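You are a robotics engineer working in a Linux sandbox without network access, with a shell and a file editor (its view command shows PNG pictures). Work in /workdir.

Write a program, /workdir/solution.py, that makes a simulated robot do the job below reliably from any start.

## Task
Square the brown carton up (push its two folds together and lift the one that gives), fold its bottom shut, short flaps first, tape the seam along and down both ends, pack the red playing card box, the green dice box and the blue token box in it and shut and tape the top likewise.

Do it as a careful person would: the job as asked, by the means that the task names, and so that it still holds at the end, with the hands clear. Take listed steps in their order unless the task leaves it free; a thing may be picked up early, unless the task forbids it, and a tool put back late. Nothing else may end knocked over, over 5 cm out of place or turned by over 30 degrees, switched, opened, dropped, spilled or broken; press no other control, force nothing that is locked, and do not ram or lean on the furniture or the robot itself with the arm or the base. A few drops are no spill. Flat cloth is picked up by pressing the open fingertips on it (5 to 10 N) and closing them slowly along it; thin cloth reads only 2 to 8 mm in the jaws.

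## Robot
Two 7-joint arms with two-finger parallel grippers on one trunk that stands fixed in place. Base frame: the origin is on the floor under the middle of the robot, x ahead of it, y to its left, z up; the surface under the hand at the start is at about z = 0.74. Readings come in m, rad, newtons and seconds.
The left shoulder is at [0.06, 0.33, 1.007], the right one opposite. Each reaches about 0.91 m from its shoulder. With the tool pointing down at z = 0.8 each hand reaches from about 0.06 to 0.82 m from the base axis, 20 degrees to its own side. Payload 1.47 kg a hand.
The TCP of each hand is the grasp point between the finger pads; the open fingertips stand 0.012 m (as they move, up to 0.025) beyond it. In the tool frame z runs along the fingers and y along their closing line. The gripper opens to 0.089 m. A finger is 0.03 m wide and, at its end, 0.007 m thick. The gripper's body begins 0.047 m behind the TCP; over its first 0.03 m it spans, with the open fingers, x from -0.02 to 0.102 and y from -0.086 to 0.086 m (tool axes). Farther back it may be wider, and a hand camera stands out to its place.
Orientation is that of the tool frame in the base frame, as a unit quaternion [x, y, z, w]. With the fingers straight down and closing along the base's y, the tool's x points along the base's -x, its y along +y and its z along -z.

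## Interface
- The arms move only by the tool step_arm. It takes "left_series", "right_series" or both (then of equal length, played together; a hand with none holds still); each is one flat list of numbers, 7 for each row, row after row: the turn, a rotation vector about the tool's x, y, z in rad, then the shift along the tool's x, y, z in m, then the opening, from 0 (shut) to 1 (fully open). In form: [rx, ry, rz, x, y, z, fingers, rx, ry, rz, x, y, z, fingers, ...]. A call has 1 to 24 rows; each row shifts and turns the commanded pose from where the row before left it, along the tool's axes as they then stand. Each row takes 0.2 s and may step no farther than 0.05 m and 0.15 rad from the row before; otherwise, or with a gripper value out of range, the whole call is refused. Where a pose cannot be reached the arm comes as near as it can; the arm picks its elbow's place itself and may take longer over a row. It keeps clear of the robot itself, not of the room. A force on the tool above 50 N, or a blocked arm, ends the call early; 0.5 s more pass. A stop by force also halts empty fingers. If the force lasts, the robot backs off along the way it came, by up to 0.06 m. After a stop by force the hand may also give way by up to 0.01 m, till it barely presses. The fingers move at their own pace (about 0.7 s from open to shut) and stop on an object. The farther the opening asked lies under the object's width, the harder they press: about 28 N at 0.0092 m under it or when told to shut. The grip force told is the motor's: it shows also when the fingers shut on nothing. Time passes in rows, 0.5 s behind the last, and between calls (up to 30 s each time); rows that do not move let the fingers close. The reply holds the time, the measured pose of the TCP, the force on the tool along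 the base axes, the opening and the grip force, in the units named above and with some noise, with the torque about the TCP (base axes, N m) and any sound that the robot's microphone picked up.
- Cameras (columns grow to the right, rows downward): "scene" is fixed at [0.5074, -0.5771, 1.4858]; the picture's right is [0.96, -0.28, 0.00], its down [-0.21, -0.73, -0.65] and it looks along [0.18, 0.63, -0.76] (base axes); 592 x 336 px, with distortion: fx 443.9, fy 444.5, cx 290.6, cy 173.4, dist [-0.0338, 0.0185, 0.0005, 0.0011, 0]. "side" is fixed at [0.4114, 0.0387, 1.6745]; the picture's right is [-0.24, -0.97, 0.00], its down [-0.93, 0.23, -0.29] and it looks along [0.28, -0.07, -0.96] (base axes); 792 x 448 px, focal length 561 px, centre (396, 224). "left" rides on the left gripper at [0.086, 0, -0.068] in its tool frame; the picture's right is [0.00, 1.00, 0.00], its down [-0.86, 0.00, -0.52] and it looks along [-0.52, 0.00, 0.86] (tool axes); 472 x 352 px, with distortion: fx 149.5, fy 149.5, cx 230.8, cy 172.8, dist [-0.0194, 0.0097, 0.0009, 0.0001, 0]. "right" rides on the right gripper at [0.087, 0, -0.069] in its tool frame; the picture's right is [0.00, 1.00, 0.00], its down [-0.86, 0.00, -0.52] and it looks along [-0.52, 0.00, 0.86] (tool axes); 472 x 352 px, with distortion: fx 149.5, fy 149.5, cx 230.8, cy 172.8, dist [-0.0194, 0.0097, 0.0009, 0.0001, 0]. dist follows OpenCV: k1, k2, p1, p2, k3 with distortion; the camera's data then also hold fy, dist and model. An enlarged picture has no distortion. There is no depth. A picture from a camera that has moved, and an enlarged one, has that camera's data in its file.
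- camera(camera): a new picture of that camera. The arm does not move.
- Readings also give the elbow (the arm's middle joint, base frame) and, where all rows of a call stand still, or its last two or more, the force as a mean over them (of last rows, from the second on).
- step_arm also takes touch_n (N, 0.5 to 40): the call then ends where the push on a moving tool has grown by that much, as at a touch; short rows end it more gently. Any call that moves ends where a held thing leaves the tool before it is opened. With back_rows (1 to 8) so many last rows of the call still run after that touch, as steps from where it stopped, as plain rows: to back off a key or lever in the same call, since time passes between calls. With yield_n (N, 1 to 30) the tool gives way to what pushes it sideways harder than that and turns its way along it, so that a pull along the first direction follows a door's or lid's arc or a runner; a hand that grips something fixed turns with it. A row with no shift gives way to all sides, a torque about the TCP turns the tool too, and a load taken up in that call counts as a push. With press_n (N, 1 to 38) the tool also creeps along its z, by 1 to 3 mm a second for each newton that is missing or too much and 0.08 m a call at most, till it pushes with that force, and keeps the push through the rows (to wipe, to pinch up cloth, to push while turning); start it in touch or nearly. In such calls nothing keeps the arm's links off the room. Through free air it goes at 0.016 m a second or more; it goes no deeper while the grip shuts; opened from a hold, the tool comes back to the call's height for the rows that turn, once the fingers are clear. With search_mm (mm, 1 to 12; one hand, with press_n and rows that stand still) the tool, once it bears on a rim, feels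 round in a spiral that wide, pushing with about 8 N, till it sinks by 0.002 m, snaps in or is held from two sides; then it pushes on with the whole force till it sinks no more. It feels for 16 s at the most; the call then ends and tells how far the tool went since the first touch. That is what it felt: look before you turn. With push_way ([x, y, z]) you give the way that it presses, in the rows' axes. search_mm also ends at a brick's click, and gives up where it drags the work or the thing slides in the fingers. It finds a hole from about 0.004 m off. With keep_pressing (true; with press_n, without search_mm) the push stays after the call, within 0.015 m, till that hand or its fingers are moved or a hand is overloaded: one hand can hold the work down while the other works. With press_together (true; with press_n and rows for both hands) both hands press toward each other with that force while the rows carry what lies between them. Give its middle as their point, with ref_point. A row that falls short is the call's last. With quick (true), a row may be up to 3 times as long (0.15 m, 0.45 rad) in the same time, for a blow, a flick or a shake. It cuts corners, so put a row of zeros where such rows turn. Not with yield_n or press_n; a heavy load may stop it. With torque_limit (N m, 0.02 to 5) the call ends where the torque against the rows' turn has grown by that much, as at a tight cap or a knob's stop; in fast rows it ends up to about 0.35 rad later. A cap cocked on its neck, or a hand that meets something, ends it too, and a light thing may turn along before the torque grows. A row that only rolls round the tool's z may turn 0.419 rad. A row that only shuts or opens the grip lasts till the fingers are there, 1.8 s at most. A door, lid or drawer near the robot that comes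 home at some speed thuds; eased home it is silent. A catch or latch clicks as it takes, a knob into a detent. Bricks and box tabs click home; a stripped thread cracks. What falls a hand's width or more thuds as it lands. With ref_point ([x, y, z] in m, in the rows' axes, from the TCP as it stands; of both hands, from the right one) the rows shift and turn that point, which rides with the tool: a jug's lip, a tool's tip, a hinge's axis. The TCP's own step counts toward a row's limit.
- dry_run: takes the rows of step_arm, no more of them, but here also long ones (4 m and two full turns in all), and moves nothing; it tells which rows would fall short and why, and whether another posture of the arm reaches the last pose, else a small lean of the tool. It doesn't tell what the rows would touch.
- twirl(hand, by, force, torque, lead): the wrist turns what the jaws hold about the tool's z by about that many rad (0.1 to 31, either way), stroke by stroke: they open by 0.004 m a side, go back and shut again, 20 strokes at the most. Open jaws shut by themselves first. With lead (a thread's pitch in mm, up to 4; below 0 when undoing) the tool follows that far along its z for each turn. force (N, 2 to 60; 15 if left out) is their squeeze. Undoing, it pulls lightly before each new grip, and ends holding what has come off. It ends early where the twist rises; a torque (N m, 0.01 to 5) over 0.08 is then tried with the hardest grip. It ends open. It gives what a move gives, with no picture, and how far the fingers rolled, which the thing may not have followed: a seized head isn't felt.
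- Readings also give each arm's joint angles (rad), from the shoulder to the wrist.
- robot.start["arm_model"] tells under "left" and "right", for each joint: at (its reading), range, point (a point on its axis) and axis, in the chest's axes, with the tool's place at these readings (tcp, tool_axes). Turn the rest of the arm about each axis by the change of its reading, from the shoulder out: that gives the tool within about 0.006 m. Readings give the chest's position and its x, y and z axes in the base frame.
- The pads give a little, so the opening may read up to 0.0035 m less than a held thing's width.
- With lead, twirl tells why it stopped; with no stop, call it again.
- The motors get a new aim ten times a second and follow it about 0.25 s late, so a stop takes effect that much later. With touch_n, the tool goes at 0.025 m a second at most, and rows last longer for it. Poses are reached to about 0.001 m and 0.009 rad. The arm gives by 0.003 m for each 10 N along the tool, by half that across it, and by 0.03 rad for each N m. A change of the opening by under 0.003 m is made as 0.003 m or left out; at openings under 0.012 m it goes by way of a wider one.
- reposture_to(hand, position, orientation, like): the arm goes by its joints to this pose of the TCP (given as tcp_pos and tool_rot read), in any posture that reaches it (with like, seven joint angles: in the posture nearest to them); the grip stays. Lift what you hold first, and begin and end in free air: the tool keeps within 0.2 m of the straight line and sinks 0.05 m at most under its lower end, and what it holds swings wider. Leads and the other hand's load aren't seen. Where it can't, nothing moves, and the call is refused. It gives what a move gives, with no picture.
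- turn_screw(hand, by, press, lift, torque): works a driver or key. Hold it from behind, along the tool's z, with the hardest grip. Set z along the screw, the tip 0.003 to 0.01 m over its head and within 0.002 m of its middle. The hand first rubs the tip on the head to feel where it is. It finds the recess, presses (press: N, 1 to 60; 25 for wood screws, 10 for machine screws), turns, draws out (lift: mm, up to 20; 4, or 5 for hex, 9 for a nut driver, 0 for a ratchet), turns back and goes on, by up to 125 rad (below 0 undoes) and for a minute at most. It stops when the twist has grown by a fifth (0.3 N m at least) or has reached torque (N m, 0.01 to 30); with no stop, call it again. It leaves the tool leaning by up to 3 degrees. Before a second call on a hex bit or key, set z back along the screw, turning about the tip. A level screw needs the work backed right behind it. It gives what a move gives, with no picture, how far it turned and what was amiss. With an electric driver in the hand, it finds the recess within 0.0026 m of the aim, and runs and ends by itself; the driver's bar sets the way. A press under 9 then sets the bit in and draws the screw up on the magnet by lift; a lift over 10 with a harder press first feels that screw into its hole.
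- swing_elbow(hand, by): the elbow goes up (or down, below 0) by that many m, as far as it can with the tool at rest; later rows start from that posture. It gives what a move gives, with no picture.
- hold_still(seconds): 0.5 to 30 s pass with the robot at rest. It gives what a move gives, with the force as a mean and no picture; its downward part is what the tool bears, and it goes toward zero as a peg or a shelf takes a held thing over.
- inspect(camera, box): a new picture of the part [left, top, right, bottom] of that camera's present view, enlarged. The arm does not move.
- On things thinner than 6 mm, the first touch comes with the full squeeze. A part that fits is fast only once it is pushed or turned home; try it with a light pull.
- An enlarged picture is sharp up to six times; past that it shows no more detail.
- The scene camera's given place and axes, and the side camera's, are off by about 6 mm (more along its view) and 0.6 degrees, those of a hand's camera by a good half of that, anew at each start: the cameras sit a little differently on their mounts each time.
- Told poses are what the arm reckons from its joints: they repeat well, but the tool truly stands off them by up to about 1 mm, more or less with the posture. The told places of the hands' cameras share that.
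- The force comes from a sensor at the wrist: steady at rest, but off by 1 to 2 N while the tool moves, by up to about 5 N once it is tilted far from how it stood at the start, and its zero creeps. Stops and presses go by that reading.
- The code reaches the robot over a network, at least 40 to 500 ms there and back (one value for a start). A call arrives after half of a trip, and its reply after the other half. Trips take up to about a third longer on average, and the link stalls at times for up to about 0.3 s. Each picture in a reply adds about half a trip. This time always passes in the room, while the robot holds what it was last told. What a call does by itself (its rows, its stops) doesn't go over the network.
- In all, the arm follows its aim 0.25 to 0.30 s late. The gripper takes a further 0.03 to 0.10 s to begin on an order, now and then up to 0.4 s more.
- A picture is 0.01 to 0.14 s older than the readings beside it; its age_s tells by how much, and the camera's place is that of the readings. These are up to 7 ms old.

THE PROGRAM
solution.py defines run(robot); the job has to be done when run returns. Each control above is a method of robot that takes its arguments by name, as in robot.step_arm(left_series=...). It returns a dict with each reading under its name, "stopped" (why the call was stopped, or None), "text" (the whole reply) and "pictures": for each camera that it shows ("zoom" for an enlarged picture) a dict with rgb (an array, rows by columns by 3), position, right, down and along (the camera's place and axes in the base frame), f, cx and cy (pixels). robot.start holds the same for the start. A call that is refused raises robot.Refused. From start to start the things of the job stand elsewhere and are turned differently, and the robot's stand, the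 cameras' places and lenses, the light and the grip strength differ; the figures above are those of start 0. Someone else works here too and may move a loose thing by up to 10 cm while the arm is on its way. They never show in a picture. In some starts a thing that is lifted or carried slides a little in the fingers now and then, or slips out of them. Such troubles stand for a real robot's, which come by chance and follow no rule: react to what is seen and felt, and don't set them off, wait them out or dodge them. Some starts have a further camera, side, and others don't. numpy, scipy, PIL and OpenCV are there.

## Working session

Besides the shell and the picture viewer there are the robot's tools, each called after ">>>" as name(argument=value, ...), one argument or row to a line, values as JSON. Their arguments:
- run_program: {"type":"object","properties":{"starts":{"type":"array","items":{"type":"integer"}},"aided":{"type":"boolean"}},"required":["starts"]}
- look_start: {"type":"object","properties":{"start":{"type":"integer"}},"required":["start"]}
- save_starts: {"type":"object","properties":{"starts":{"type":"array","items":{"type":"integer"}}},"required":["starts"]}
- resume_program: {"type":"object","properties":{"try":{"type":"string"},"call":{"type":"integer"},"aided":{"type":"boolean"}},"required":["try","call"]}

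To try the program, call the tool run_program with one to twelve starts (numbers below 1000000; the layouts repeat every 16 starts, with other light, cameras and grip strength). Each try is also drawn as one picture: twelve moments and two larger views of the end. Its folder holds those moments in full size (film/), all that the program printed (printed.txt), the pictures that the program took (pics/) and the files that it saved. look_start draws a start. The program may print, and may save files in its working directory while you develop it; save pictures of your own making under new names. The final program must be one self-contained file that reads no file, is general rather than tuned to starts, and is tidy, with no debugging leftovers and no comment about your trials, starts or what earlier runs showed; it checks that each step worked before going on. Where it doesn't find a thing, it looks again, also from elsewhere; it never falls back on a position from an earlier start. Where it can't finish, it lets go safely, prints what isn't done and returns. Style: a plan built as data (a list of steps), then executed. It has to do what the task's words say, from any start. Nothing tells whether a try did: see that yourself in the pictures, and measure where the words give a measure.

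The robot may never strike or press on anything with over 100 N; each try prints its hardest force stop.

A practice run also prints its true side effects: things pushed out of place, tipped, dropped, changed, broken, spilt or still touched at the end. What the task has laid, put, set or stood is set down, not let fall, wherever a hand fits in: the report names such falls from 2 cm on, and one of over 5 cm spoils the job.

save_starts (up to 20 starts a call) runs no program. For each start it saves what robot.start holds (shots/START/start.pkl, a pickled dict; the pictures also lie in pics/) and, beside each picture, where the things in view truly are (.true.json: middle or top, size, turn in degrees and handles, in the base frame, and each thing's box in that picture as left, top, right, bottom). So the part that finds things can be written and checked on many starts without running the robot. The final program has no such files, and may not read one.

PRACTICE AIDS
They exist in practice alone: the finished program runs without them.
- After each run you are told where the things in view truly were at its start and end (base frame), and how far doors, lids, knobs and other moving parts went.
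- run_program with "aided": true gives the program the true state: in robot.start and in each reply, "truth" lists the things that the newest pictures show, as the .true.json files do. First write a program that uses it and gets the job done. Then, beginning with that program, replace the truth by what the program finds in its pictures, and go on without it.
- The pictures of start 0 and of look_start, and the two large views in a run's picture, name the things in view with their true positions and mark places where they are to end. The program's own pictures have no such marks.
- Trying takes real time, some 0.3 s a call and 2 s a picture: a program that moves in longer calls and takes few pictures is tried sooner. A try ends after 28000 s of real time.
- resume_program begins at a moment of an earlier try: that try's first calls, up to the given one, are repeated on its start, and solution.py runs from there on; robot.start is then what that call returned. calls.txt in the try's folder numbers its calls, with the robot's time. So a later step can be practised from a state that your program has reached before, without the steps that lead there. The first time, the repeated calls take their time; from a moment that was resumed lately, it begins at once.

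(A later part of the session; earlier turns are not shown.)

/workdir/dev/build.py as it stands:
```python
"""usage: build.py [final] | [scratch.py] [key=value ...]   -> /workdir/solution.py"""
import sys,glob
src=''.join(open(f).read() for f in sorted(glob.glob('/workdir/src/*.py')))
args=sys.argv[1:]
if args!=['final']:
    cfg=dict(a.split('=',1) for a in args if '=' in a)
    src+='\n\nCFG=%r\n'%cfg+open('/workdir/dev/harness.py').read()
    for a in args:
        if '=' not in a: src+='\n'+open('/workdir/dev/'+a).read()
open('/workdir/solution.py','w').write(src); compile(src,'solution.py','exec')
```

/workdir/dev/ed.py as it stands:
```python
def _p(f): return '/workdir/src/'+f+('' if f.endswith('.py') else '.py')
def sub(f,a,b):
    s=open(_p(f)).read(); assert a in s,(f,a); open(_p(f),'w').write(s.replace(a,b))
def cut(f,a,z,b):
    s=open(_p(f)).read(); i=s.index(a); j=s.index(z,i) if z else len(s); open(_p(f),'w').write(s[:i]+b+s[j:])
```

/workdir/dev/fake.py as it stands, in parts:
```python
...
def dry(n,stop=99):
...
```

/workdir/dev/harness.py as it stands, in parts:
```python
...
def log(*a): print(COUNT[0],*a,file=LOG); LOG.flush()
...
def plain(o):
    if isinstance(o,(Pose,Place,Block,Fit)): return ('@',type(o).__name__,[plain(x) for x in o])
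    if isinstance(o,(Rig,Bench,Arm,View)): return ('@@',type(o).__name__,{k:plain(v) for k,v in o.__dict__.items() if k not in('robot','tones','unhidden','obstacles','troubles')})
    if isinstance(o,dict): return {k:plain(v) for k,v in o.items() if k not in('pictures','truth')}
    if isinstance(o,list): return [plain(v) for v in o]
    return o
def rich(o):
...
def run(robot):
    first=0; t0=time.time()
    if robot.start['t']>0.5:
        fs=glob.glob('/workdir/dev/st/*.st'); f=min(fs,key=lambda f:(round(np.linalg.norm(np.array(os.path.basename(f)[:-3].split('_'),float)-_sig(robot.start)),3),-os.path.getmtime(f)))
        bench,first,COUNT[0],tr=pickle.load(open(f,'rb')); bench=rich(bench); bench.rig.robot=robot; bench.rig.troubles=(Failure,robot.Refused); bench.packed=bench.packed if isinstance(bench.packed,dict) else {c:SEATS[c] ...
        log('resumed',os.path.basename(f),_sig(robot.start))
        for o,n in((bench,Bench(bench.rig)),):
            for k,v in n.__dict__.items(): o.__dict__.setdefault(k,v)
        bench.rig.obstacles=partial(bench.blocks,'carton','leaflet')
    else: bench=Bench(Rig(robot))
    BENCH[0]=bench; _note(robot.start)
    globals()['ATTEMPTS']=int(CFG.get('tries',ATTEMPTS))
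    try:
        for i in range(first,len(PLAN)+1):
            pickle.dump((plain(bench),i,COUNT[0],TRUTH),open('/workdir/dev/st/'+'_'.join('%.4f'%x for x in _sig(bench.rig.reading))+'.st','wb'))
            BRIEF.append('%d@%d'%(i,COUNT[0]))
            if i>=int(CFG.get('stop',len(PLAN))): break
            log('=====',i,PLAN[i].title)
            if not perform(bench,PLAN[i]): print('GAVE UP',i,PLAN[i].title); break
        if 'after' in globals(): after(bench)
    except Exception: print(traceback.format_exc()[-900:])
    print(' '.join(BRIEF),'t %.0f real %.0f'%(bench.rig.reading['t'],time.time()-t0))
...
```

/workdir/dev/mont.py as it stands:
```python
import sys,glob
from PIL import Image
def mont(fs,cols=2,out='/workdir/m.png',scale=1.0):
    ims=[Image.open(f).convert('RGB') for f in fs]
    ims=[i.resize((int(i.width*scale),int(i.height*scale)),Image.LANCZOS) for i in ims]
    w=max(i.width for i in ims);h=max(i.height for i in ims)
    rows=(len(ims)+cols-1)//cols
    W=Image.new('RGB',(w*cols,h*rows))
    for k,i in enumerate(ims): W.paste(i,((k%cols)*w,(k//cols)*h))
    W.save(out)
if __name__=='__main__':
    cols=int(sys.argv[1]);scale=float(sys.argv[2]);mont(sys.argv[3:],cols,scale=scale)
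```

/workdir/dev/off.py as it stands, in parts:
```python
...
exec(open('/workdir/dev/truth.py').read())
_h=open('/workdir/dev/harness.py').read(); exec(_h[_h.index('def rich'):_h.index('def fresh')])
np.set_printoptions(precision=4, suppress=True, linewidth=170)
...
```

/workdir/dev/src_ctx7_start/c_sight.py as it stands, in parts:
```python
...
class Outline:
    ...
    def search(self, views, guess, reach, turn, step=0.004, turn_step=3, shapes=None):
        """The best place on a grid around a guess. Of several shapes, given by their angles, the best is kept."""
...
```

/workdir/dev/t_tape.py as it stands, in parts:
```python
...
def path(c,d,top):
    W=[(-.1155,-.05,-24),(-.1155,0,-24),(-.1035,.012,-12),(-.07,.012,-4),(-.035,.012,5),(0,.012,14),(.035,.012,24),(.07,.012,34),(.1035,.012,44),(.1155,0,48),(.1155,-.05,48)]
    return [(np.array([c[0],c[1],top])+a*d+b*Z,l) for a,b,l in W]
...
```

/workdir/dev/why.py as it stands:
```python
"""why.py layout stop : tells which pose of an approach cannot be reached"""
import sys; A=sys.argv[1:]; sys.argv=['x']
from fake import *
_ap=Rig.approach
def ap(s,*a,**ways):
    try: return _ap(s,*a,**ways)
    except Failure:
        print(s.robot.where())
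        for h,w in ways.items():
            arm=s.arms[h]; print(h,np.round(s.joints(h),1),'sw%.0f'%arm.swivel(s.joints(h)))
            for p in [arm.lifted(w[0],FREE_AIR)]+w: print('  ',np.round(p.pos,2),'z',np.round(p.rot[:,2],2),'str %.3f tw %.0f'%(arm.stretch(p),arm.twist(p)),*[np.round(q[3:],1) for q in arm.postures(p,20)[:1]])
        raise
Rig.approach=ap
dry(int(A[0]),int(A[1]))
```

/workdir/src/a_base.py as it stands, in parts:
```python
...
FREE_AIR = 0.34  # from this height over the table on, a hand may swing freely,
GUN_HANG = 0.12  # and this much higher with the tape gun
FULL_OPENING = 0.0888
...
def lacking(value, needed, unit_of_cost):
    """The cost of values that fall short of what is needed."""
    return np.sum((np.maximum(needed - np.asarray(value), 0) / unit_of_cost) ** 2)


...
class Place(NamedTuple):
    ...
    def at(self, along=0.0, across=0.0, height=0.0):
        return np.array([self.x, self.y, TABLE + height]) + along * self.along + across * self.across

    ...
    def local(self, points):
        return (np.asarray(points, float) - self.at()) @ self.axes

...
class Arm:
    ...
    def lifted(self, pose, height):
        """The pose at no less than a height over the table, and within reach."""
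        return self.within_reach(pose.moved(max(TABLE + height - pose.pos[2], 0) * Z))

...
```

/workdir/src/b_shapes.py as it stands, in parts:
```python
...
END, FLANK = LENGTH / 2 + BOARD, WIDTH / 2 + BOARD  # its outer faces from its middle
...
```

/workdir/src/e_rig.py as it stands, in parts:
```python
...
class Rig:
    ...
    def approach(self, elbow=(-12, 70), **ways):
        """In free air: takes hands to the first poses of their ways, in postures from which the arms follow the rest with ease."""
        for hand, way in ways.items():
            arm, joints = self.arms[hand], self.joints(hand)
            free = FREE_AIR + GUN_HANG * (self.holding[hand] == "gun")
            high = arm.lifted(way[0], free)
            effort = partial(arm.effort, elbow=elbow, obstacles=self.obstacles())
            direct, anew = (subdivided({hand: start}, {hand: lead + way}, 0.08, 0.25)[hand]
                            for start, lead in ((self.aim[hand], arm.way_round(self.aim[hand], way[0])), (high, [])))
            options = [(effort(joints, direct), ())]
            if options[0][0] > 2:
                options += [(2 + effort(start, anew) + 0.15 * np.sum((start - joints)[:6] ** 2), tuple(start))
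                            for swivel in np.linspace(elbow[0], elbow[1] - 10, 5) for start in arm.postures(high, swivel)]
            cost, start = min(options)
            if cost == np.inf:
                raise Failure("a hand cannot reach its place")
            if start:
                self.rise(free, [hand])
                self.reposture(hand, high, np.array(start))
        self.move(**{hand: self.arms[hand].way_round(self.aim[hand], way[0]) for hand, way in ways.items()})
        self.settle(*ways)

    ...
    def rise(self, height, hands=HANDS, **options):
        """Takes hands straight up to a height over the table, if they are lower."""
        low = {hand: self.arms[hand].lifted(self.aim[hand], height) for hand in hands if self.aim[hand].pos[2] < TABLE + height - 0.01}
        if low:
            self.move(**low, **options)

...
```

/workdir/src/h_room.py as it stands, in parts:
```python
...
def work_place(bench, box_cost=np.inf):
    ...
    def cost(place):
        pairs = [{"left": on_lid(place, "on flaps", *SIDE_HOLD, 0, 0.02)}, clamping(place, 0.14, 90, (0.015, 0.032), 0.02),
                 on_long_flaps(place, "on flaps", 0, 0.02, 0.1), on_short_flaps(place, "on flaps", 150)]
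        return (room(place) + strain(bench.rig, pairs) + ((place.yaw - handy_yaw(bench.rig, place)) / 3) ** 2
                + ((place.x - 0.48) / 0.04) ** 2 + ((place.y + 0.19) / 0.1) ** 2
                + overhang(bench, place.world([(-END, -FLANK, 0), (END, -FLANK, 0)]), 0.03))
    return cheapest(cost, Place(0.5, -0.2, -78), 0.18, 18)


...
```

```bash
cd /workdir/dev; python - <<'E'
from ed import *
sub('a_base','GUN_HANG = 0.12','GUN_HANG = 0.15')
E
python fake.py 0 v stop=14 | grep -E "^spread" | cut -c14-140 | head -5; cat > /tmp/t.py <<'E'
import sys,time; sys.path.insert(0,'/workdir/dev'); sys.argv=['x']
from fake import *
import off
cg=off.choose_grasp
def f(b,c):
    r=cg(b,c); print(c,np.round(b.places[c],2),{k:np.round(v,2).tolist() for k,v in b.places.items() if k in('green','blue','carton')},round(r[0]),r[1]); return r
off.choose_grasp=f
dry(7,15)
E
python /tmp/t.py | cut -c1-230
```

```text
bend_flaps>view_carton>stand_by>approach l sw1 [0.1 0.  0.6 2.  0.2 0.9 1.1] r sw2 [ 2.3 -0.  -2.3  2.   0.2  1.2  1.3]
bend_flaps>approach>rise r sw1 [ 2.2 -0.  -2.4  1.7  0.2  1.5  1.3]
bend_flaps>approach>reposture r sw24 [ 2.1 -0.4 -1.8  1.6  0.   1.4  1.7]
bend_flaps>approach l sw23 [ 0.1  0.5  0.9  1.6 -0.2  0.9 -0.5] r sw24 [ 2.1 -0.4 -1.9  1.8 -0.   1.1  1.7]
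bend_flaps l sw24 [ 0.1  0.6  0.8  1.8 -0.3  0.7 -0.4] r sw27 [ 2.2 -0.5 -2.   2.  -0.1  0.9  1.7]
red [  0.38  -0.04 163.  ] {'carton': [0.45, -0.22, -78.0], 'green': [0.45, -0.04, 175.0], 'blue': [0.62, -0.1, -142.0]} 31 Grasp(hand='left', turn=180, tilt=0, offset=np.float64(-0.028499999999999998), turn_inside=0)
red [  0.36  -0.08 163.  ] {'carton': [0.45, -0.22, -78.0], 'green': [0.45, -0.04, 175.0], 'blue': [0.62, -0.1, -142.0]} 19 Grasp(hand='left', turn=0, tilt=-20, offset=np.float64(0.018999999999999993), turn_inside=0)
red [  0.37  -0.08 163.  ] {'carton': [0.45, -0.22, -78.0], 'green': [0.45, -0.04, 175.0], 'blue': [0.62, -0.1, -142.0]} 19 Grasp(hand='left', turn=180, tilt=5, offset=np.float64(0.009499999999999996), turn_inside=180)
L7 [  0.45  -0.22 -78.  ] t398 rep 4 14 FAIL the red playing card box cannot be grasped
```

```bash
cd /workdir/dev; python - <<'E'
from ed import *
sub('e_rig','self.rise(free, [hand])','self.rise(free, ways)')
sub('h_room','''(END, -FLANK, 0)]), 0.03))
''','''(END, -FLANK, 0)]), 0.03)
                + lacking(bench.leftmost - bench.front.local(place.at(-END))[1], 0.13, 0.015))
''')
E
python /tmp/t.py | cut -c1-230; python fake.py 0 5 3 15; python build.py tries=3
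```

```text
red [  0.38  -0.08 163.  ] {'carton': [0.44, -0.34, -88.8], 'green': [0.51, -0.16, 175.0], 'blue': [0.62, -0.1, -142.0]} 3 Grasp(hand='right', turn=180, tilt=-15, offset=np.float64(0.018999999999999993), turn_inside=0)
L7 [  0.44  -0.34 -88.8 ] t389 rep 10 3 make_rL green 3 | 4 squareR gun 7 | 4 riseL J7 0.0 | 9 tapeR J7 0.0
L0 [  0.51  -0.18 -82.8 ] t566 rep 7 13 approaL hands 3
L5 [  0.46  -0.33 -88.8 ] t588 rep 6 9 tapeR J7 0.1
L3 [  0.46  -0.28 -84.  ] t578 rep 5 
L15 [  0.51  -0.18 -84.  ] t569 rep 11 9 repostR guncarton -1 | 9 repostR gunlow 119 | 9 repostR carton -1
```

```bash
cd /workdir/dev; python - <<'E'
from ed import *
sub('h_room','''((place.y + 0.19) / 0.1) ** 2
''','''((place.y + 0.19) / 0.1) ** 2 + lacking(place.y, -0.27, 0.015)
''')
E
python fake.py 7 5; python fake.py 0 v stop=14 | grep -E "^spread" | cut -c25-140 | head -4;  python fake.py 15 v stop=10 | grep -E "^tape" | cut -c1-140 | head -3; python fake.py 7 v stop=5 | grep -E "^(make|squ)" | cut -c1-140 | awk 'NR%3==0' | tail -9
```

```text
L7 [  0.45  -0.28 -84.  ] t638 rep 5 4 squareL green 7 | 9 tapeR J7 0.1 | 14 pick_uR green 5
L5 [  0.46  -0.31 -88.8 ] t588 rep 6 15 pick_uR blue 7
view_carton>stand_by>approach l sw1 [0.1 0.  0.6 2.  0.2 0.9 1.1] r sw2 [ 2.3 -0.  -2.3  2.   0.2  1.2  1.3]
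approach>rise l sw-1 [ 0.  -0.   0.6  1.8  0.2  1.2  1.2] r sw1 [ 2.2 -0.  -2.4  1.7  0.2  1.5  1.3]
approach>reposture r sw24 [ 2.1 -0.4 -1.8  1.6  0.   1.4  1.7]
approach l sw22 [ 0.1  0.5  0.9  1.6 -0.2  0.9 -0.5] r sw24 [ 2.1 -0.4 -1.9  1.8 -0.   1.1  1.7]
tape>rise r sw-15 [ 2.4  0.4 -2.7  2.   0.1  0.7  0.1]
tape>approach>reposture r sw40 [ 0.9 -0.7 -0.6  2.  -0.9  1.1 -2.5]
tape>approach r sw40 [ 0.9 -0.7 -0.6  2.1 -0.9  1.  -2.5]
make_room>view_carton>stand_by>approach l sw-14 [ 1.   0.8 -0.3  1.1  0.5  1.2  1.2] r sw-19 [ 0.5  0.3 -1.2  1.9  0.6  1.3  0.9]
make_room l sw-13 [ 1.1  1.  -0.3  1.3  0.6  0.3  1.2] r sw-28 [ 0.5  0.6 -0.9  2.1  0.7  0.8  1.1]
make_room>view_carton>stand_by>approach l sw-13 [ 1.2  0.5 -0.4  1.5  0.5  1.   1.2] r sw-17 [ 0.5  0.3 -1.1  1.9  0.5  1.3  0.7]
square>break_folds l sw-24 [ 1.2  1.  -0.5  1.3  0.6  0.9  2.1] r sw-27 [ 0.3  0.6 -0.9  2.   0.8  0.9  0.5]
square>break_folds l sw-24 [ 1.2  1.  -0.5  1.3  0.6  0.9  2.1] r sw-24 [ 0.5  0.5 -1.   2.1  0.6  1.   0.6]
square r sw-10 [ 1.4  0.2 -1.6  2.2  0.2  0.9  1.2]
square r sw-10 [ 1.5  0.2 -1.7  2.2  0.2  0.9  1.2]
square>view_carton>stand_by>approach l sw-7 [ 1.2  0.3 -0.4  1.7  0.4  1.   1.2] r sw3 [ 1.5 -0.  -1.9  2.   0.2  1.2  1.1]
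```

```bash
cd /workdir/dev; python - <<'E'
from ed import *
sub('e_rig','high = arm.lifted(way[0], free)','high = arm.lifted(way[0] if len(ways) == 1 else way[0]._replace(pos=self.aim[hand].pos), free)')
E
python fake.py 0 11; python build.py tries=3; cat > brief.py <<'E'
"""brief.py runprefix : condensed logs"""
import sys,glob,re,numpy as np
for d in sorted(glob.glob('/workdir/runs/%s*'%sys.argv[1])):
    L=open(d+'/log.txt').read().split('\n'); step=0; out=[]; F={}
    for l in L:
        m=re.match(r'\d+ ===== (\d+)',l)
        if m: step=int(m.group(1))
        c=l.split(' ')[0]
        if 'TROUBLE' in l or ('TEXT' in l and not re.search('TEXT heard: (rip|snap)|as much as was asked',l)): out.append('%d@%s %s'%(step,c,re.sub(r'.*(TROUBLE|TEXT) ','',l)[:150]))
        m=re.search(r'FIT .* sup (\S+) (\{.*\}) ERR (\S+) (\S+) (\S+)',l)
        if m and (float(m.group(1))<.48 or max(abs(float(x)) for x in m.group(3,4))>2.5 or abs(float(m.group(5)))>1.5): out.append('%d@%s fit %s'%(step,c,' '.join(m.groups())))
        m=re.search(r'SIGHT (\w+) (\w+) .* err (.*)',l)
        if m and (m.group(2)=='False' or m.group(3)=='?' or max(abs(float(x)) for x in m.group(3).split())>(3 if step>1 else 6)): out.append('%d@%s sight %s'%(step,c,' '.join(m.groups())))
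        m=re.search(r'HELD (\w+) slip \[(.*?)\] \[(.*?)\] err \[(.*)\]',l)
        if m and (np.abs(np.array(m.group(4).split(),float)*(1,1,.5)).max()>2.5 or np.abs(np.array(m.group(3).split(),float)).max()>4): out.append('%d@%s held %s'%(step,c,' | '.join(m.groups())))
        for f in re.findall(r'F\[(.*?)\]',l): F[step]=max(F.get(step,0),np.linalg.norm(np.array(f.split(),float)))
    print(d.split('/')[-1],'F>26:',{k:int(v) for k,v in F.items() if v>26}); print('\n'.join('  '+o for o in out[:int(sys.argv[2]) if len(sys.argv)>2 else 14]))
E
```

```text
L0 [  0.51  -0.18 -82.8 ] t557 rep 6 
L11 [  0.46  -0.25 -81.6 ] t589 rep 5 
```

>>> run_program(
  starts=[0,7,12,13],
  aided=true,
)

```text
start 0: the program ran to its end; ended at 131 s after 73 calls; force stops 0; side effects: none; picture: runs/051_start0/film.png
truly, at the start (base frame, m): red playing card box middle [0.478, 0.166, 0.75], turned -72.0 degrees; brown carton inside top [0.633, -0.021, 0.813], turned -105.0 degrees; green dice box middle [0.481, 0.071, 0.758], turned -134.0 degrees; blue token box middle [0.679, 0.16, 0.756], turned -164.0 degrees; brown carton back bottom flap middle [0.557, -0.146, 0.751], turned to 0.0 degrees (shut 90.0, open 0.0); brown carton right bottom flap middle [0.553, -0.176, 0.744], turned to -0.0 degrees (shut 90.0, open 0.0); brown carton back wall middle [0.636, -0.167, 0.751], turned to 178.0 degrees (shut 90.0, open 0.0); brown carton right wall middle [0.628, -0.196, 0.744], turned to 2.0 degrees (shut 90.0, open 0.0); brown carton front bottom flap middle [0.593, -0.01, 0.742], turned to 0.0 degrees (shut 90.0, open 0.0); brown carton left bottom flap middle [0.605, 0.018, 0.748], turned to 0.0 degrees (shut 90.0, open 0.0); brown carton right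 top flap middle [0.703, -0.216, 0.744], turned to -0.0 degrees (shut 90.0, open 0.0); brown carton back top flap middle [0.714, -0.188, 0.751], turned to 0.0 degrees (shut 90.0, open 0.0); brown carton left wall middle [0.679, -0.002, 0.748], turned to 2.0 degrees (shut 90.0, open 0.0)
truly, at the end (base frame, m): brown carton middle [0.441, -0.184, 0.856], turned -82.0 degrees; red playing card box middle [0.478, 0.166, 0.75], turned -72.0 degrees; brown carton inside top [0.512, -0.174, 0.896], turned -82.0 degrees; green dice box middle [0.481, 0.071, 0.758], turned -134.0 degrees; blue token box middle [0.679, 0.16, 0.756], turned -164.0 degrees; brown carton right bottom flap middle [0.526, -0.275, 0.934], turned to -0.0 degrees (shut 90.0, open 0.0); brown carton left bottom flap middle [0.499, -0.074, 0.934], turned to -0.0 degrees (shut 90.0, open 0.0); brown carton right wall middle [0.526, -0.275, 0.856], turned to 89.6 degrees (shut 90.0, open 0.0); brown carton back bottom flap middle [0.583, -0.165, 0.938], turned to 0.0 degrees (shut 90.0, open 0.0); brown carton front bottom flap middle [0.441, -0.184, 0.938], turned to 0.0 degrees (shut 90.0, open 0.0); brown carton left wall middle [0.499, -0.074, 0.856], turned to 89.6 degrees (shut 90.0, open 0.0); brown carton back wall middle [0.583, -0.165, 0.856], turned to 90.4 degrees (shut 90.0, open 0.0); brown carton right top flap middle [0.526, -0.275, 0.779], turned to -0.0 degrees (shut 90.0, open 0.0); brown carton left top flap middle [0.499, -0.074, 0.779], turned to -0.0 degrees (shut 90.0, open 0.0); brown carton back top flap middle [0.583, -0.165, 0.775], turned to 0.2 degrees (shut 90.0, open 0.0); brown carton front top flap middle [0.441, -0.184, 0.775], turned to 0.1 degrees (shut 90.0, open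 0.0)
truly, parts that move: brown carton back bottom flap turns from 90 (shut) to 0 (open) degrees: 0 at the start, 0 to 0 on the way, 0 at the end; brown carton right bottom flap turns from 90 (shut) to 0 (open) degrees: -0 at the start, -0 to -0 on the way, -0 at the end; brown carton back wall turns from 90 (shut) to 0 (open) degrees: 178 at the start, 45 to 178 on the way, 90.4 at the end; brown carton right wall turns from 90 (shut) to 0 (open) degrees: 2 at the start, 2 to 135 on the way, 89.6 at the end; brown carton front bottom flap turns from 90 (shut) to 0 (open) degrees: 0 at the start, 0 to 0 on the way, 0 at the end; brown carton left bottom flap turns from 90 (shut) to 0 (open) degrees: 0 at the start, 0 to 0 on the way, -0 at the end; brown carton right top flap turns from 90 (shut) to 0 (open) degrees: -0 at the start, -0 to -0 on the way, -0 at the end; brown carton back top flap turns from 90 (shut) to 0 (open) degrees: 0 at the start, 0 to 0.2 on the way, 0.2 at the end
f.state))
                 ~~~~~~~~~~~~~~~^^^^^^^^^^^^^^^^^^^^^^^^^^^^^
  File "solution.py", line 1874, in _fit2
    t=time.process_time(); f=_fit(s,views,reach,turn,choices); keep('carton',views,args=[reach,turn,choices],fit=f)
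                                                               ~~~~^^^^^^^^^^^^^^^^^^^^^^^^^^^^^^^^^^^^^^^^^^^^^^^^
  File "solution.py", line 1870, in keep
    pickle.dump(plain(dict(tag=tag,views=list(views),truth=fresh(len(views)),T=fresh(len(views)),bench={k:v for k,v in b.__dict__.items() if k!='rig'},**more)),open('shot_%04d_%s.pkl'%(COUNT[0],tag),'wb'))
    ~~~~~~~~~~~^^^^^^^^^^^^^^^^^^^^^^^^^^^^^^^^^^^^^^^^^^^^^^^^^^^^^^^^^^^^^^^^^^^^^^^^^^^^^^^^^^^^^^^^^^^^^^^^^^^^^^^^^^^^^^^^^^^^^^^^^^^^^^^^^^^^^^^^^^^^^^^^^^^^^^^^^^^^^^^^^^^^^^^^^^^^^^^^^^^^^^^^^^^^^^
_pickle.PicklingError: Can't pickle <class '<run_path>.Place'>: import of module '<run_path>' failed

0@0 1@14 2@22 3@22 4@35 5@54 t 130 real 338

start 7: the program ran to its end; ended at 199 s after 107 calls; force stops 0; side effects: none; picture: runs/051_start7/film.png
truly, at the start (base frame, m): brown carton middle [0.555, -0.326, 0.742], turned -104.0 degrees; red playing card box middle [0.376, -0.234, 0.75], turned 163.0 degrees; brown carton inside top [0.517, -0.316, 0.813], turned -104.0 degrees; green dice box middle [0.509, -0.161, 0.758], turned 175.0 degrees; blue token box middle [0.622, -0.101, 0.756], turned -142.0 degrees; brown carton back bottom flap middle [0.441, -0.441, 0.751], turned to 0.0 degrees (shut 90.0, open 0.0); brown carton back wall middle [0.52, -0.462, 0.751], turned to 178.0 degrees (shut 90.0, open 0.0); brown carton right bottom flap middle [0.438, -0.471, 0.744], turned to -0.0 degrees (shut 90.0, open 0.0); brown carton right wall middle [0.512, -0.491, 0.744], turned to 2.0 degrees (shut 90.0, open 0.0); brown carton back top flap middle [0.599, -0.482, 0.751], turned to 0.0 degrees (shut 90.0, open 0.0); brown carton right top flap middle [0.588, -0.51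, 0.744], turned to -0.0 degrees (shut 90.0, open 0.0); brown carton front bottom flap middle [0.476, -0.306, 0.742], turned to 0.0 degrees (shut 90.0, open 0.0); red tape gun middle [0.401, -0.65, 0.769], turned 0.0 degrees; brown carton left bottom flap middle [0.487, -0.278, 0.748], turned to 0.0 degrees (shut 90.0, open 0.0); brown carton left wall middle [0.562, -0.297, 0.748], turned to 2.0 degrees (shut 90.0, open 0.0); brown carton front top flap middle [0.634, -0.346, 0.742], turned to 0.0 degrees (shut 90.0, open 0.0)
truly, at the end (base frame, m): brown carton middle [0.379, -0.291, 0.856], turned -84.0 degrees; red playing card box middle [0.379, -0.047, 0.75], turned 169.0 degrees; brown carton inside top [0.45, -0.284, 0.896], turned -84.0 degrees; green dice box middle [0.461, -0.062, 0.758], turned 176.0 degrees; blue token box middle [0.622, -0.101, 0.756], turned -142.0 degrees; brown carton right bottom flap middle [0.461, -0.385, 0.934], turned to -0.0 degrees (shut 90.0, open 0.0); brown carton left bottom flap middle [0.44, -0.182, 0.934], turned to -0.0 degrees (shut 90.0, open 0.0); brown carton right wall middle [0.461, -0.385, 0.856], turned to 90.1 degrees (shut 90.0, open 0.0); brown carton back bottom flap middle [0.522, -0.276, 0.938], turned to 0.0 degrees (shut 90.0, open 0.0); brown carton front bottom flap middle [0.379, -0.291, 0.938], turned to 0.0 degrees (shut 90.0, open 0.0); brown carton left wall middle [0.44, -0.182, 0.856], turned to 90.1 degrees (shut 90.0, open 0.0); brown carton back wall middle [0.522, -0.276, 0.856], turned to 89.9 degrees (shut 90.0, open 0.0); brown carton right top flap middle [0.461, -0.385, 0.779], turned to -0.0 degrees (shut 90.0, open 0.0); brown carton left top flap middle [0.44, -0.182, 0.779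], turned to -0.0 degrees (shut 90.0, open 0.0); brown carton back top flap middle [0.522, -0.276, 0.775], turned to 0.1 degrees (shut 90.0, open 0.0); brown carton front top flap middle [0.38, -0.291, 0.775], turned to 1.4 degrees (shut 90.0, open 0.0)
truly, parts that move: brown carton back bottom flap turns from 90 (shut) to 0 (open) degrees: 0 at the start, 0 to 0 on the way, 0 at the end; brown carton back wall turns from 90 (shut) to 0 (open) degrees: 178 at the start, 45 to 178 on the way, 89.9 at the end; brown carton right bottom flap turns from 90 (shut) to 0 (open) degrees: -0 at the start, -0 to -0 on the way, -0 at the end; brown carton right wall turns from 90 (shut) to 0 (open) degrees: 2 at the start, 2 to 135 on the way, 90.1 at the end; brown carton back top flap turns from 90 (shut) to 0 (open) degrees: 0 at the start, 0 to 0.1 on the way, 0.1 at the end; brown carton right top flap turns from 90 (shut) to 0 (open) degrees: -0 at the start, -0 to -0 on the way, -0 at the end; brown carton front bottom flap turns from 90 (shut) to 0 (open) degrees: 0 at the start, 0 to 0 on the way, 0 at the end; brown carton left bottom flap turns from 90 (shut) to 0 (open) degrees: 0 at the start, 0 to 0 on the way, -0 at the end
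clear a place to work: the hands do not meet what they should press on
f.state))
                 ~~~~~~~~~~~~~~~^^^^^^^^^^^^^^^^^^^^^^^^^^^^^
  File "solution.py", line 1874, in _fit2
    t=time.process_time(); f=_fit(s,views,reach,turn,choices); keep('carton',views,args=[reach,turn,choices],fit=f)
                                                               ~~~~^^^^^^^^^^^^^^^^^^^^^^^^^^^^^^^^^^^^^^^^^^^^^^^^
  File "solution.py", line 1870, in keep
    pickle.dump(plain(dict(tag=tag,views=list(views),truth=fresh(len(views)),T=fresh(len(views)),bench={k:v for k,v in b.__dict__.items() if k!='rig'},**more)),open('shot_%04d_%s.pkl'%(COUNT[0],tag),'wb'))
    ~~~~~~~~~~~^^^^^^^^^^^^^^^^^^^^^^^^^^^^^^^^^^^^^^^^^^^^^^^^^^^^^^^^^^^^^^^^^^^^^^^^^^^^^^^^^^^^^^^^^^^^^^^^^^^^^^^^^^^^^^^^^^^^^^^^^^^^^^^^^^^^^^^^^^^^^^^^^^^^^^^^^^^^^^^^^^^^^^^^^^^^^^^^^^^^^^^^^^^^^^
_pickle.PicklingError: Can't pickle <class '<run_path>.Place'>: import of module '<run_path>' failed

0@0 1@14 2@22 3@57 4@70 5@89 t 198 real 468

start 12: the program ran to its end; ended at 130 s after 73 calls; force stops 0; side effects: none; picture: runs/051_start12/film.png
truly, at the start (base frame, m): brown carton middle [0.565, -0.1, 0.742], turned -63.0 degrees; red playing card box middle [0.437, 0.129, 0.75], turned 11.0 degrees; brown carton inside top [0.53, -0.119, 0.813], turned -63.0 degrees; green dice box middle [0.557, 0.087, 0.758], turned 60.0 degrees; blue token box middle [0.654, 0.13, 0.756], turned -141.0 degrees; brown carton left bottom flap middle [0.482, -0.109, 0.748], turned to 0.0 degrees (shut 90.0, open 0.0); brown carton front bottom flap middle [0.493, -0.138, 0.742], turned to 0.0 degrees (shut 90.0, open 0.0); brown carton back bottom flap middle [0.557, -0.262, 0.751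], turned to 0.0 degrees (shut 90.0, open 0.0); brown carton left wall middle [0.551, -0.074, 0.748], turned to 2.0 degrees (shut 90.0, open 0.0); brown carton right bottom flap middle [0.575, -0.287, 0.744], turned to -0.0 degrees (shut 90.0, open 0.0); brown carton left top flap middle [0.62, -0.038, 0.748], turned to 0.0 degrees (shut 90.0, open 0.0); brown carton back wall middle [0.629, -0.225, 0.751], turned to 178.0 degrees (shut 90.0, open 0.0); brown carton right wall middle [0.643, -0.252, 0.744], turned to 2.0 degrees (shut 90.0, open 0.0); brown carton front top flap middle [0.637, -0.063, 0.742], turned to 0.0 degrees (shut 90.0, open 0.0); brown carton back top flap middle [0.702, -0.187, 0.751], turned to 0.0 degrees (shut 90.0, open 0.0); brown carton right top flap middle [0.712, -0.216, 0.744], turned to -0.0 degrees (shut 90.0, open 0.0)
truly, at the end (base frame, m): brown carton middle [0.393, -0.213, 0.856], turned -77.0 degrees; red playing card box middle [0.437, 0.129, 0.75], turned 11.0 degrees; brown carton inside top [0.463, -0.197, 0.896], turned -77.0 degrees; green dice box middle [0.515, 0.15, 0.758], turned 57.0 degrees; blue token box middle [0.654, 0.13, 0.756], turned -141.0 degrees; brown carton right bottom flap middle [0.486, -0.298, 0.934], turned to -0.0 degrees (shut 90.0, open 0.0); brown carton left bottom flap middle [0.441, -0.1, 0.934], turned to -0.0 degrees (shut 90.0, open 0.0); brown carton back bottom flap middle [0.534, -0.184, 0.938], turned to 0.0 degrees (shut 90.0, open 0.0); brown carton right wall middle [0.487, -0.298, 0.856], turned to 88.6 degrees (shut 90.0, open 0.0); brown carton front bottom flap middle [0.393, -0.213, 0.938], turned to 0.0 degrees (shut 90.0, open 0.0); brown carton left wall middle [0.441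, -0.1, 0.856], turned to 88.6 degrees (shut 90.0, open 0.0); brown carton back wall middle [0.534, -0.184, 0.856], turned to 91.4 degrees (shut 90.0, open 0.0); brown carton right top flap middle [0.486, -0.298, 0.779], turned to -0.0 degrees (shut 90.0, open 0.0); brown carton left top flap middle [0.441, -0.1, 0.779], turned to -0.0 degrees (shut 90.0, open 0.0); brown carton back top flap middle [0.534, -0.184, 0.775], turned to 0.3 degrees (shut 90.0, open 0.0); brown carton front top flap middle [0.394, -0.213, 0.775], turned to 1.2 degrees (shut 90.0, open 0.0)
truly, parts that move: brown carton left bottom flap turns from 90 (shut) to 0 (open) degrees: 0 at the start, 0 to 0 on the way, -0 at the end; brown carton front bottom flap turns from 90 (shut) to 0 (open) degrees: 0 at the start, 0 to 0 on the way, 0 at the end; brown carton back bottom flap turns from 90 (shut) to 0 (open) degrees: 0 at the start, 0 to 0 on the way, 0 at the end; brown carton left wall turns from 90 (shut) to 0 (open) degrees: 2 at the start, 2 to 135 on the way, 88.6 at the end; brown carton right bottom flap turns from 90 (shut) to 0 (open) degrees: -0 at the start, -0 to -0 on the way, -0 at the end; brown carton left top flap turns from 90 (shut) to 0 (open) degrees: 0 at the start, 0 to 0 on the way, -0 at the end; brown carton back wall turns from 90 (shut) to 0 (open) degrees: 178 at the start, 45 to 178 on the way, 91.4 at the end; brown carton right wall turns from 90 (shut) to 0 (open) degrees: 2 at the start, 2 to 135 on the way, 88.6 at the end
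f.state))
                 ~~~~~~~~~~~~~~~^^^^^^^^^^^^^^^^^^^^^^^^^^^^^
  File "solution.py", line 1874, in _fit2
    t=time.process_time(); f=_fit(s,views,reach,turn,choices); keep('carton',views,args=[reach,turn,choices],fit=f)
                                                               ~~~~^^^^^^^^^^^^^^^^^^^^^^^^^^^^^^^^^^^^^^^^^^^^^^^^
  File "solution.py", line 1870, in keep
    pickle.dump(plain(dict(tag=tag,views=list(views),truth=fresh(len(views)),T=fresh(len(views)),bench={k:v for k,v in b.__dict__.items() if k!='rig'},**more)),open('shot_%04d_%s.pkl'%(COUNT[0],tag),'wb'))
    ~~~~~~~~~~~^^^^^^^^^^^^^^^^^^^^^^^^^^^^^^^^^^^^^^^^^^^^^^^^^^^^^^^^^^^^^^^^^^^^^^^^^^^^^^^^^^^^^^^^^^^^^^^^^^^^^^^^^^^^^^^^^^^^^^^^^^^^^^^^^^^^^^^^^^^^^^^^^^^^^^^^^^^^^^^^^^^^^^^^^^^^^^^^^^^^^^^^^^^^^^
_pickle.PicklingError: Can't pickle <class '<run_path>.Place'>: import of module '<run_path>' failed

0@0 1@14 2@22 3@22 4@36 5@55 t 130 real 342

start 13: the program ran to its end; ended at 165 s after 98 calls; force stops 0; side effects: none; picture: runs/051_start13/film.png
truly, at the start (base frame, m): red playing card box middle [0.392, -0.042, 0.75], turned 166.0 degrees; brown carton inside top [0.502, -0.193, 0.813], turned -171.0 degrees; green dice box middle [0.515, -0.038, 0.758], turned 166.0 degrees; blue token box middle [0.654, 0.0, 0.756], turned 64.0 degrees; brown carton back top flap middle [0.384, -0.335, 0.751], turned to 0.0 degrees (shut 90.0, open 0.0); brown carton back wall middle [0.371, -0.255, 0.751], turned to 178.0 degrees (shut 90.0, open 0.0); brown carton front top flap middle [0.522, -0.312, 0.742], turned to 0.0 degrees (shut 90.0, open 0.0); red tape gun middle [0.484, -0.533, 0.769], turned 15.0 degrees; brown carton left top flap middle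 [0.551, -0.304, 0.748], turned to 0.0 degrees (shut 90.0, open 0.0); brown carton back bottom flap middle [0.357, -0.174, 0.751], turned to 0.0 degrees (shut 90.0, open 0.0); brown carton left wall middle [0.538, -0.227, 0.748], turned to 2.0 degrees (shut 90.0, open 0.0); brown carton front bottom flap middle [0.496, -0.152, 0.742], turned to 0.0 degrees (shut 90.0, open 0.0); brown carton left bottom flap middle [0.526, -0.151, 0.748], turned to 0.0 degrees (shut 90.0, open 0.0)
truly, at the end (base frame, m): brown carton middle [0.381, -0.248, 0.856], turned -79.0 degrees; red playing card box middle [0.389, -0.04, 0.75], turned 162.0 degrees; brown carton inside top [0.452, -0.235, 0.896], turned -79.0 degrees; green dice box middle [0.515, -0.038, 0.758], turned 166.0 degrees; blue token box middle [0.654, 0.0, 0.756], turned 64.0 degrees; brown carton right bottom flap middle [0.471, -0.335, 0.934], turned to -0.0 degrees (shut 90.0, open 0.0); brown carton left bottom flap middle [0.433, -0.135, 0.934], turned to 0.0 degrees (shut 90.0, open 0.0); brown carton right wall middle [0.471, -0.335, 0.856], turned to 90.0 degrees (shut 90.0, open 0.0); brown carton front bottom flap middle [0.381, -0.248, 0.938], turned to 0.0 degrees (shut 90.0, open 0.0); brown carton back bottom flap middle [0.523, -0.221, 0.938], turned to 0.0 degrees (shut 90.0, open 0.0); brown carton left wall middle [0.433, -0.135, 0.856], turned to 90.0 degrees (shut 90.0, open 0.0); brown carton back wall middle [0.523, -0.221, 0.856], turned to 90.0 degrees (shut 90.0, open 0.0); brown carton right top flap middle [0.471, -0.335, 0.779], turned to -0.0 degrees (shut 90.0, open 0.0); brown carton left top flap middle [0.433, -0.135, 0.779], turned to 0.0 degrees (shut 90.0, open 0.0); red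 tape gun middle [0.484, -0.533, 0.769], turned 15.0 degrees; brown carton front top flap middle [0.382, -0.248, 0.775], turned to 1.6 degrees (shut 90.0, open 0.0)
truly, parts that move: brown carton back top flap turns from 90 (shut) to 0 (open) degrees: 0 at the start, 0 to 0 on the way, 0 at the end; brown carton back wall turns from 90 (shut) to 0 (open) degrees: 178 at the start, 45 to 178 on the way, 90 at the end; brown carton front top flap turns from 90 (shut) to 0 (open) degrees: 0 at the start, 0 to 1.7 on the way, 1.6 at the end; brown carton left top flap turns from 90 (shut) to 0 (open) degrees: 0 at the start, 0 to 0 on the way, 0 at the end; brown carton back bottom flap turns from 90 (shut) to 0 (open) degrees: 0 at the start, 0 to 0 on the way, 0 at the end; brown carton left wall turns from 90 (shut) to 0 (open) degrees: 2 at the start, 2 to 135 on the way, 90 at the end; brown carton front bottom flap turns from 90 (shut) to 0 (open) degrees: 0 at the start, 0 to 0 on the way, 0 at the end; brown carton left bottom flap turns from 90 (shut) to 0 (open) degrees: 0 at the start, 0 to 0 on the way, 0 at the end
f.state))
                 ~~~~~~~~~~~~~~~^^^^^^^^^^^^^^^^^^^^^^^^^^^^^
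  File "solution.py", line 1874, in _fit2
    t=time.process_time(); f=_fit(s,views,reach,turn,choices); keep('carton',views,args=[reach,turn,choices],fit=f)
                                                               ~~~~^^^^^^^^^^^^^^^^^^^^^^^^^^^^^^^^^^^^^^^^^^^^^^^^
  File "solution.py", line 1870, in keep
    pickle.dump(plain(dict(tag=tag,views=list(views),truth=fresh(len(views)),T=fresh(len(views)),bench={k:v for k,v in b.__dict__.items() if k!='rig'},**more)),open('shot_%04d_%s.pkl'%(COUNT[0],tag),'wb'))
    ~~~~~~~~~~~^^^^^^^^^^^^^^^^^^^^^^^^^^^^^^^^^^^^^^^^^^^^^^^^^^^^^^^^^^^^^^^^^^^^^^^^^^^^^^^^^^^^^^^^^^^^^^^^^^^^^^^^^^^^^^^^^^^^^^^^^^^^^^^^^^^^^^^^^^^^^^^^^^^^^^^^^^^^^^^^^^^^^^^^^^^^^^^^^^^^^^^^^^^^^^
_pickle.PicklingError: Can't pickle <class '<run_path>.Place'>: import of module '<run_path>' failed

0@0 1@15 2@23 3@23 4@57 5@80 t 164 real 450
```

```bash
cd /workdir/dev; python - <<'E'
s=open('harness.py').read().replace("    if isinstance(o,list): return [plain(v) for v in o]\n","    if isinstance(o,list) or type(o) is tuple and any(isinstance(x,Place) for x in o): return [plain(v) for v in o]\n").replace("(Pose,Place,Block,Fit)","(Pose,Place,Block,Fit,Grasp)").replace("print(traceback.format_exc()[-900:])","print('CRASH',repr(sys.exc_info()[1])[:200],*['%s:%d'%(f.name,f.lineno) for f in traceback.extract_tb(sys.exc_info()[2])])")
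open('harness.py','w').write(s)
E
python brief.py 051; sed -n '/===== 2/,/===== 3/p' ../runs/051_start7/log.txt | grep -E "bear|SIGHT|slide_box L" | sed 's/ q\[[^]]*\]//g; s/clear_work_place>//' | cut -c1-90; cd ..; python dev/mont.py 3 0.6 runs/051_start12/film/0[1-6]*
```

```text
051_start0 F>26: {4: 32}

051_start12 F>26: {4: 33}

051_start13 F>26: {4: 44}

051_start7 F>26: {4: 32}
  1@21 sight green True 0.2 11.3 2.7
  2@32 Failure('the hands do not meet what they should press on') bear:796<slide_box:1665<clear_work_place:1675
26 SIGHT red True [  0.375  -0.234 162.868] err -1.0 -0.3 -0.1
28 t53 slide_box L F[-0.4  0.  -0.1] w0.0/22 e1.0 sw5 
29 t55 slide_box>bear L F[0.2 0.  0.1] w0.0/23 e0.8 sw5 
30 t56 slide_box>bear L F[0.2 0.  0.1] w0.0/23 e1.2 sw5 
31 t57 slide_box>bear L F[0.2 0.  0.2] w0.0/23 e1.1 sw5 
32 t59 slide_box>bear L F[0.1 0.  0.1] w0.0/23 e1.3 sw5 
32 TROUBLE Failure('the hands do not meet what they should press on') bear:796<slide_box:1
38 SIGHT red True [  0.386  -0.154 162.551] err -0.4 0.0 -0.4
40 t77 slide_box L F[0.3 0.2 0.3] w0.0/23 e1.0 sw5 
41 t78 slide_box>bear L F[-0.7  0.6  3.2] w0.0/23 e1.7 sw5 
42 t82 slide_box L F[ 0.3  0.  -0.5] w0.0/23 e0.4 sw2 
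46 SIGHT red True [  0.377  -0.048 169.28 ] err -1.6 -0.7 0.3
49 SIGHT green True [  0.508  -0.161 175.07 ] err -0.9 -0.2 0.1
51 t100 slide_box L F[-0.2 -0.4 -0.1] w0.0/23 e2.0 sw-5 
52 t102 slide_box>bear L F[-0.1  0.6  3.3] w0.0/22 e1.9 sw-5 
53 t105 slide_box L F[ 0.3  0.4 -0.2] w0.0/23 e1.7 sw-5 
57 SIGHT green True [  0.46   -0.062 176.511] err -0.6 0.3 0.5
```

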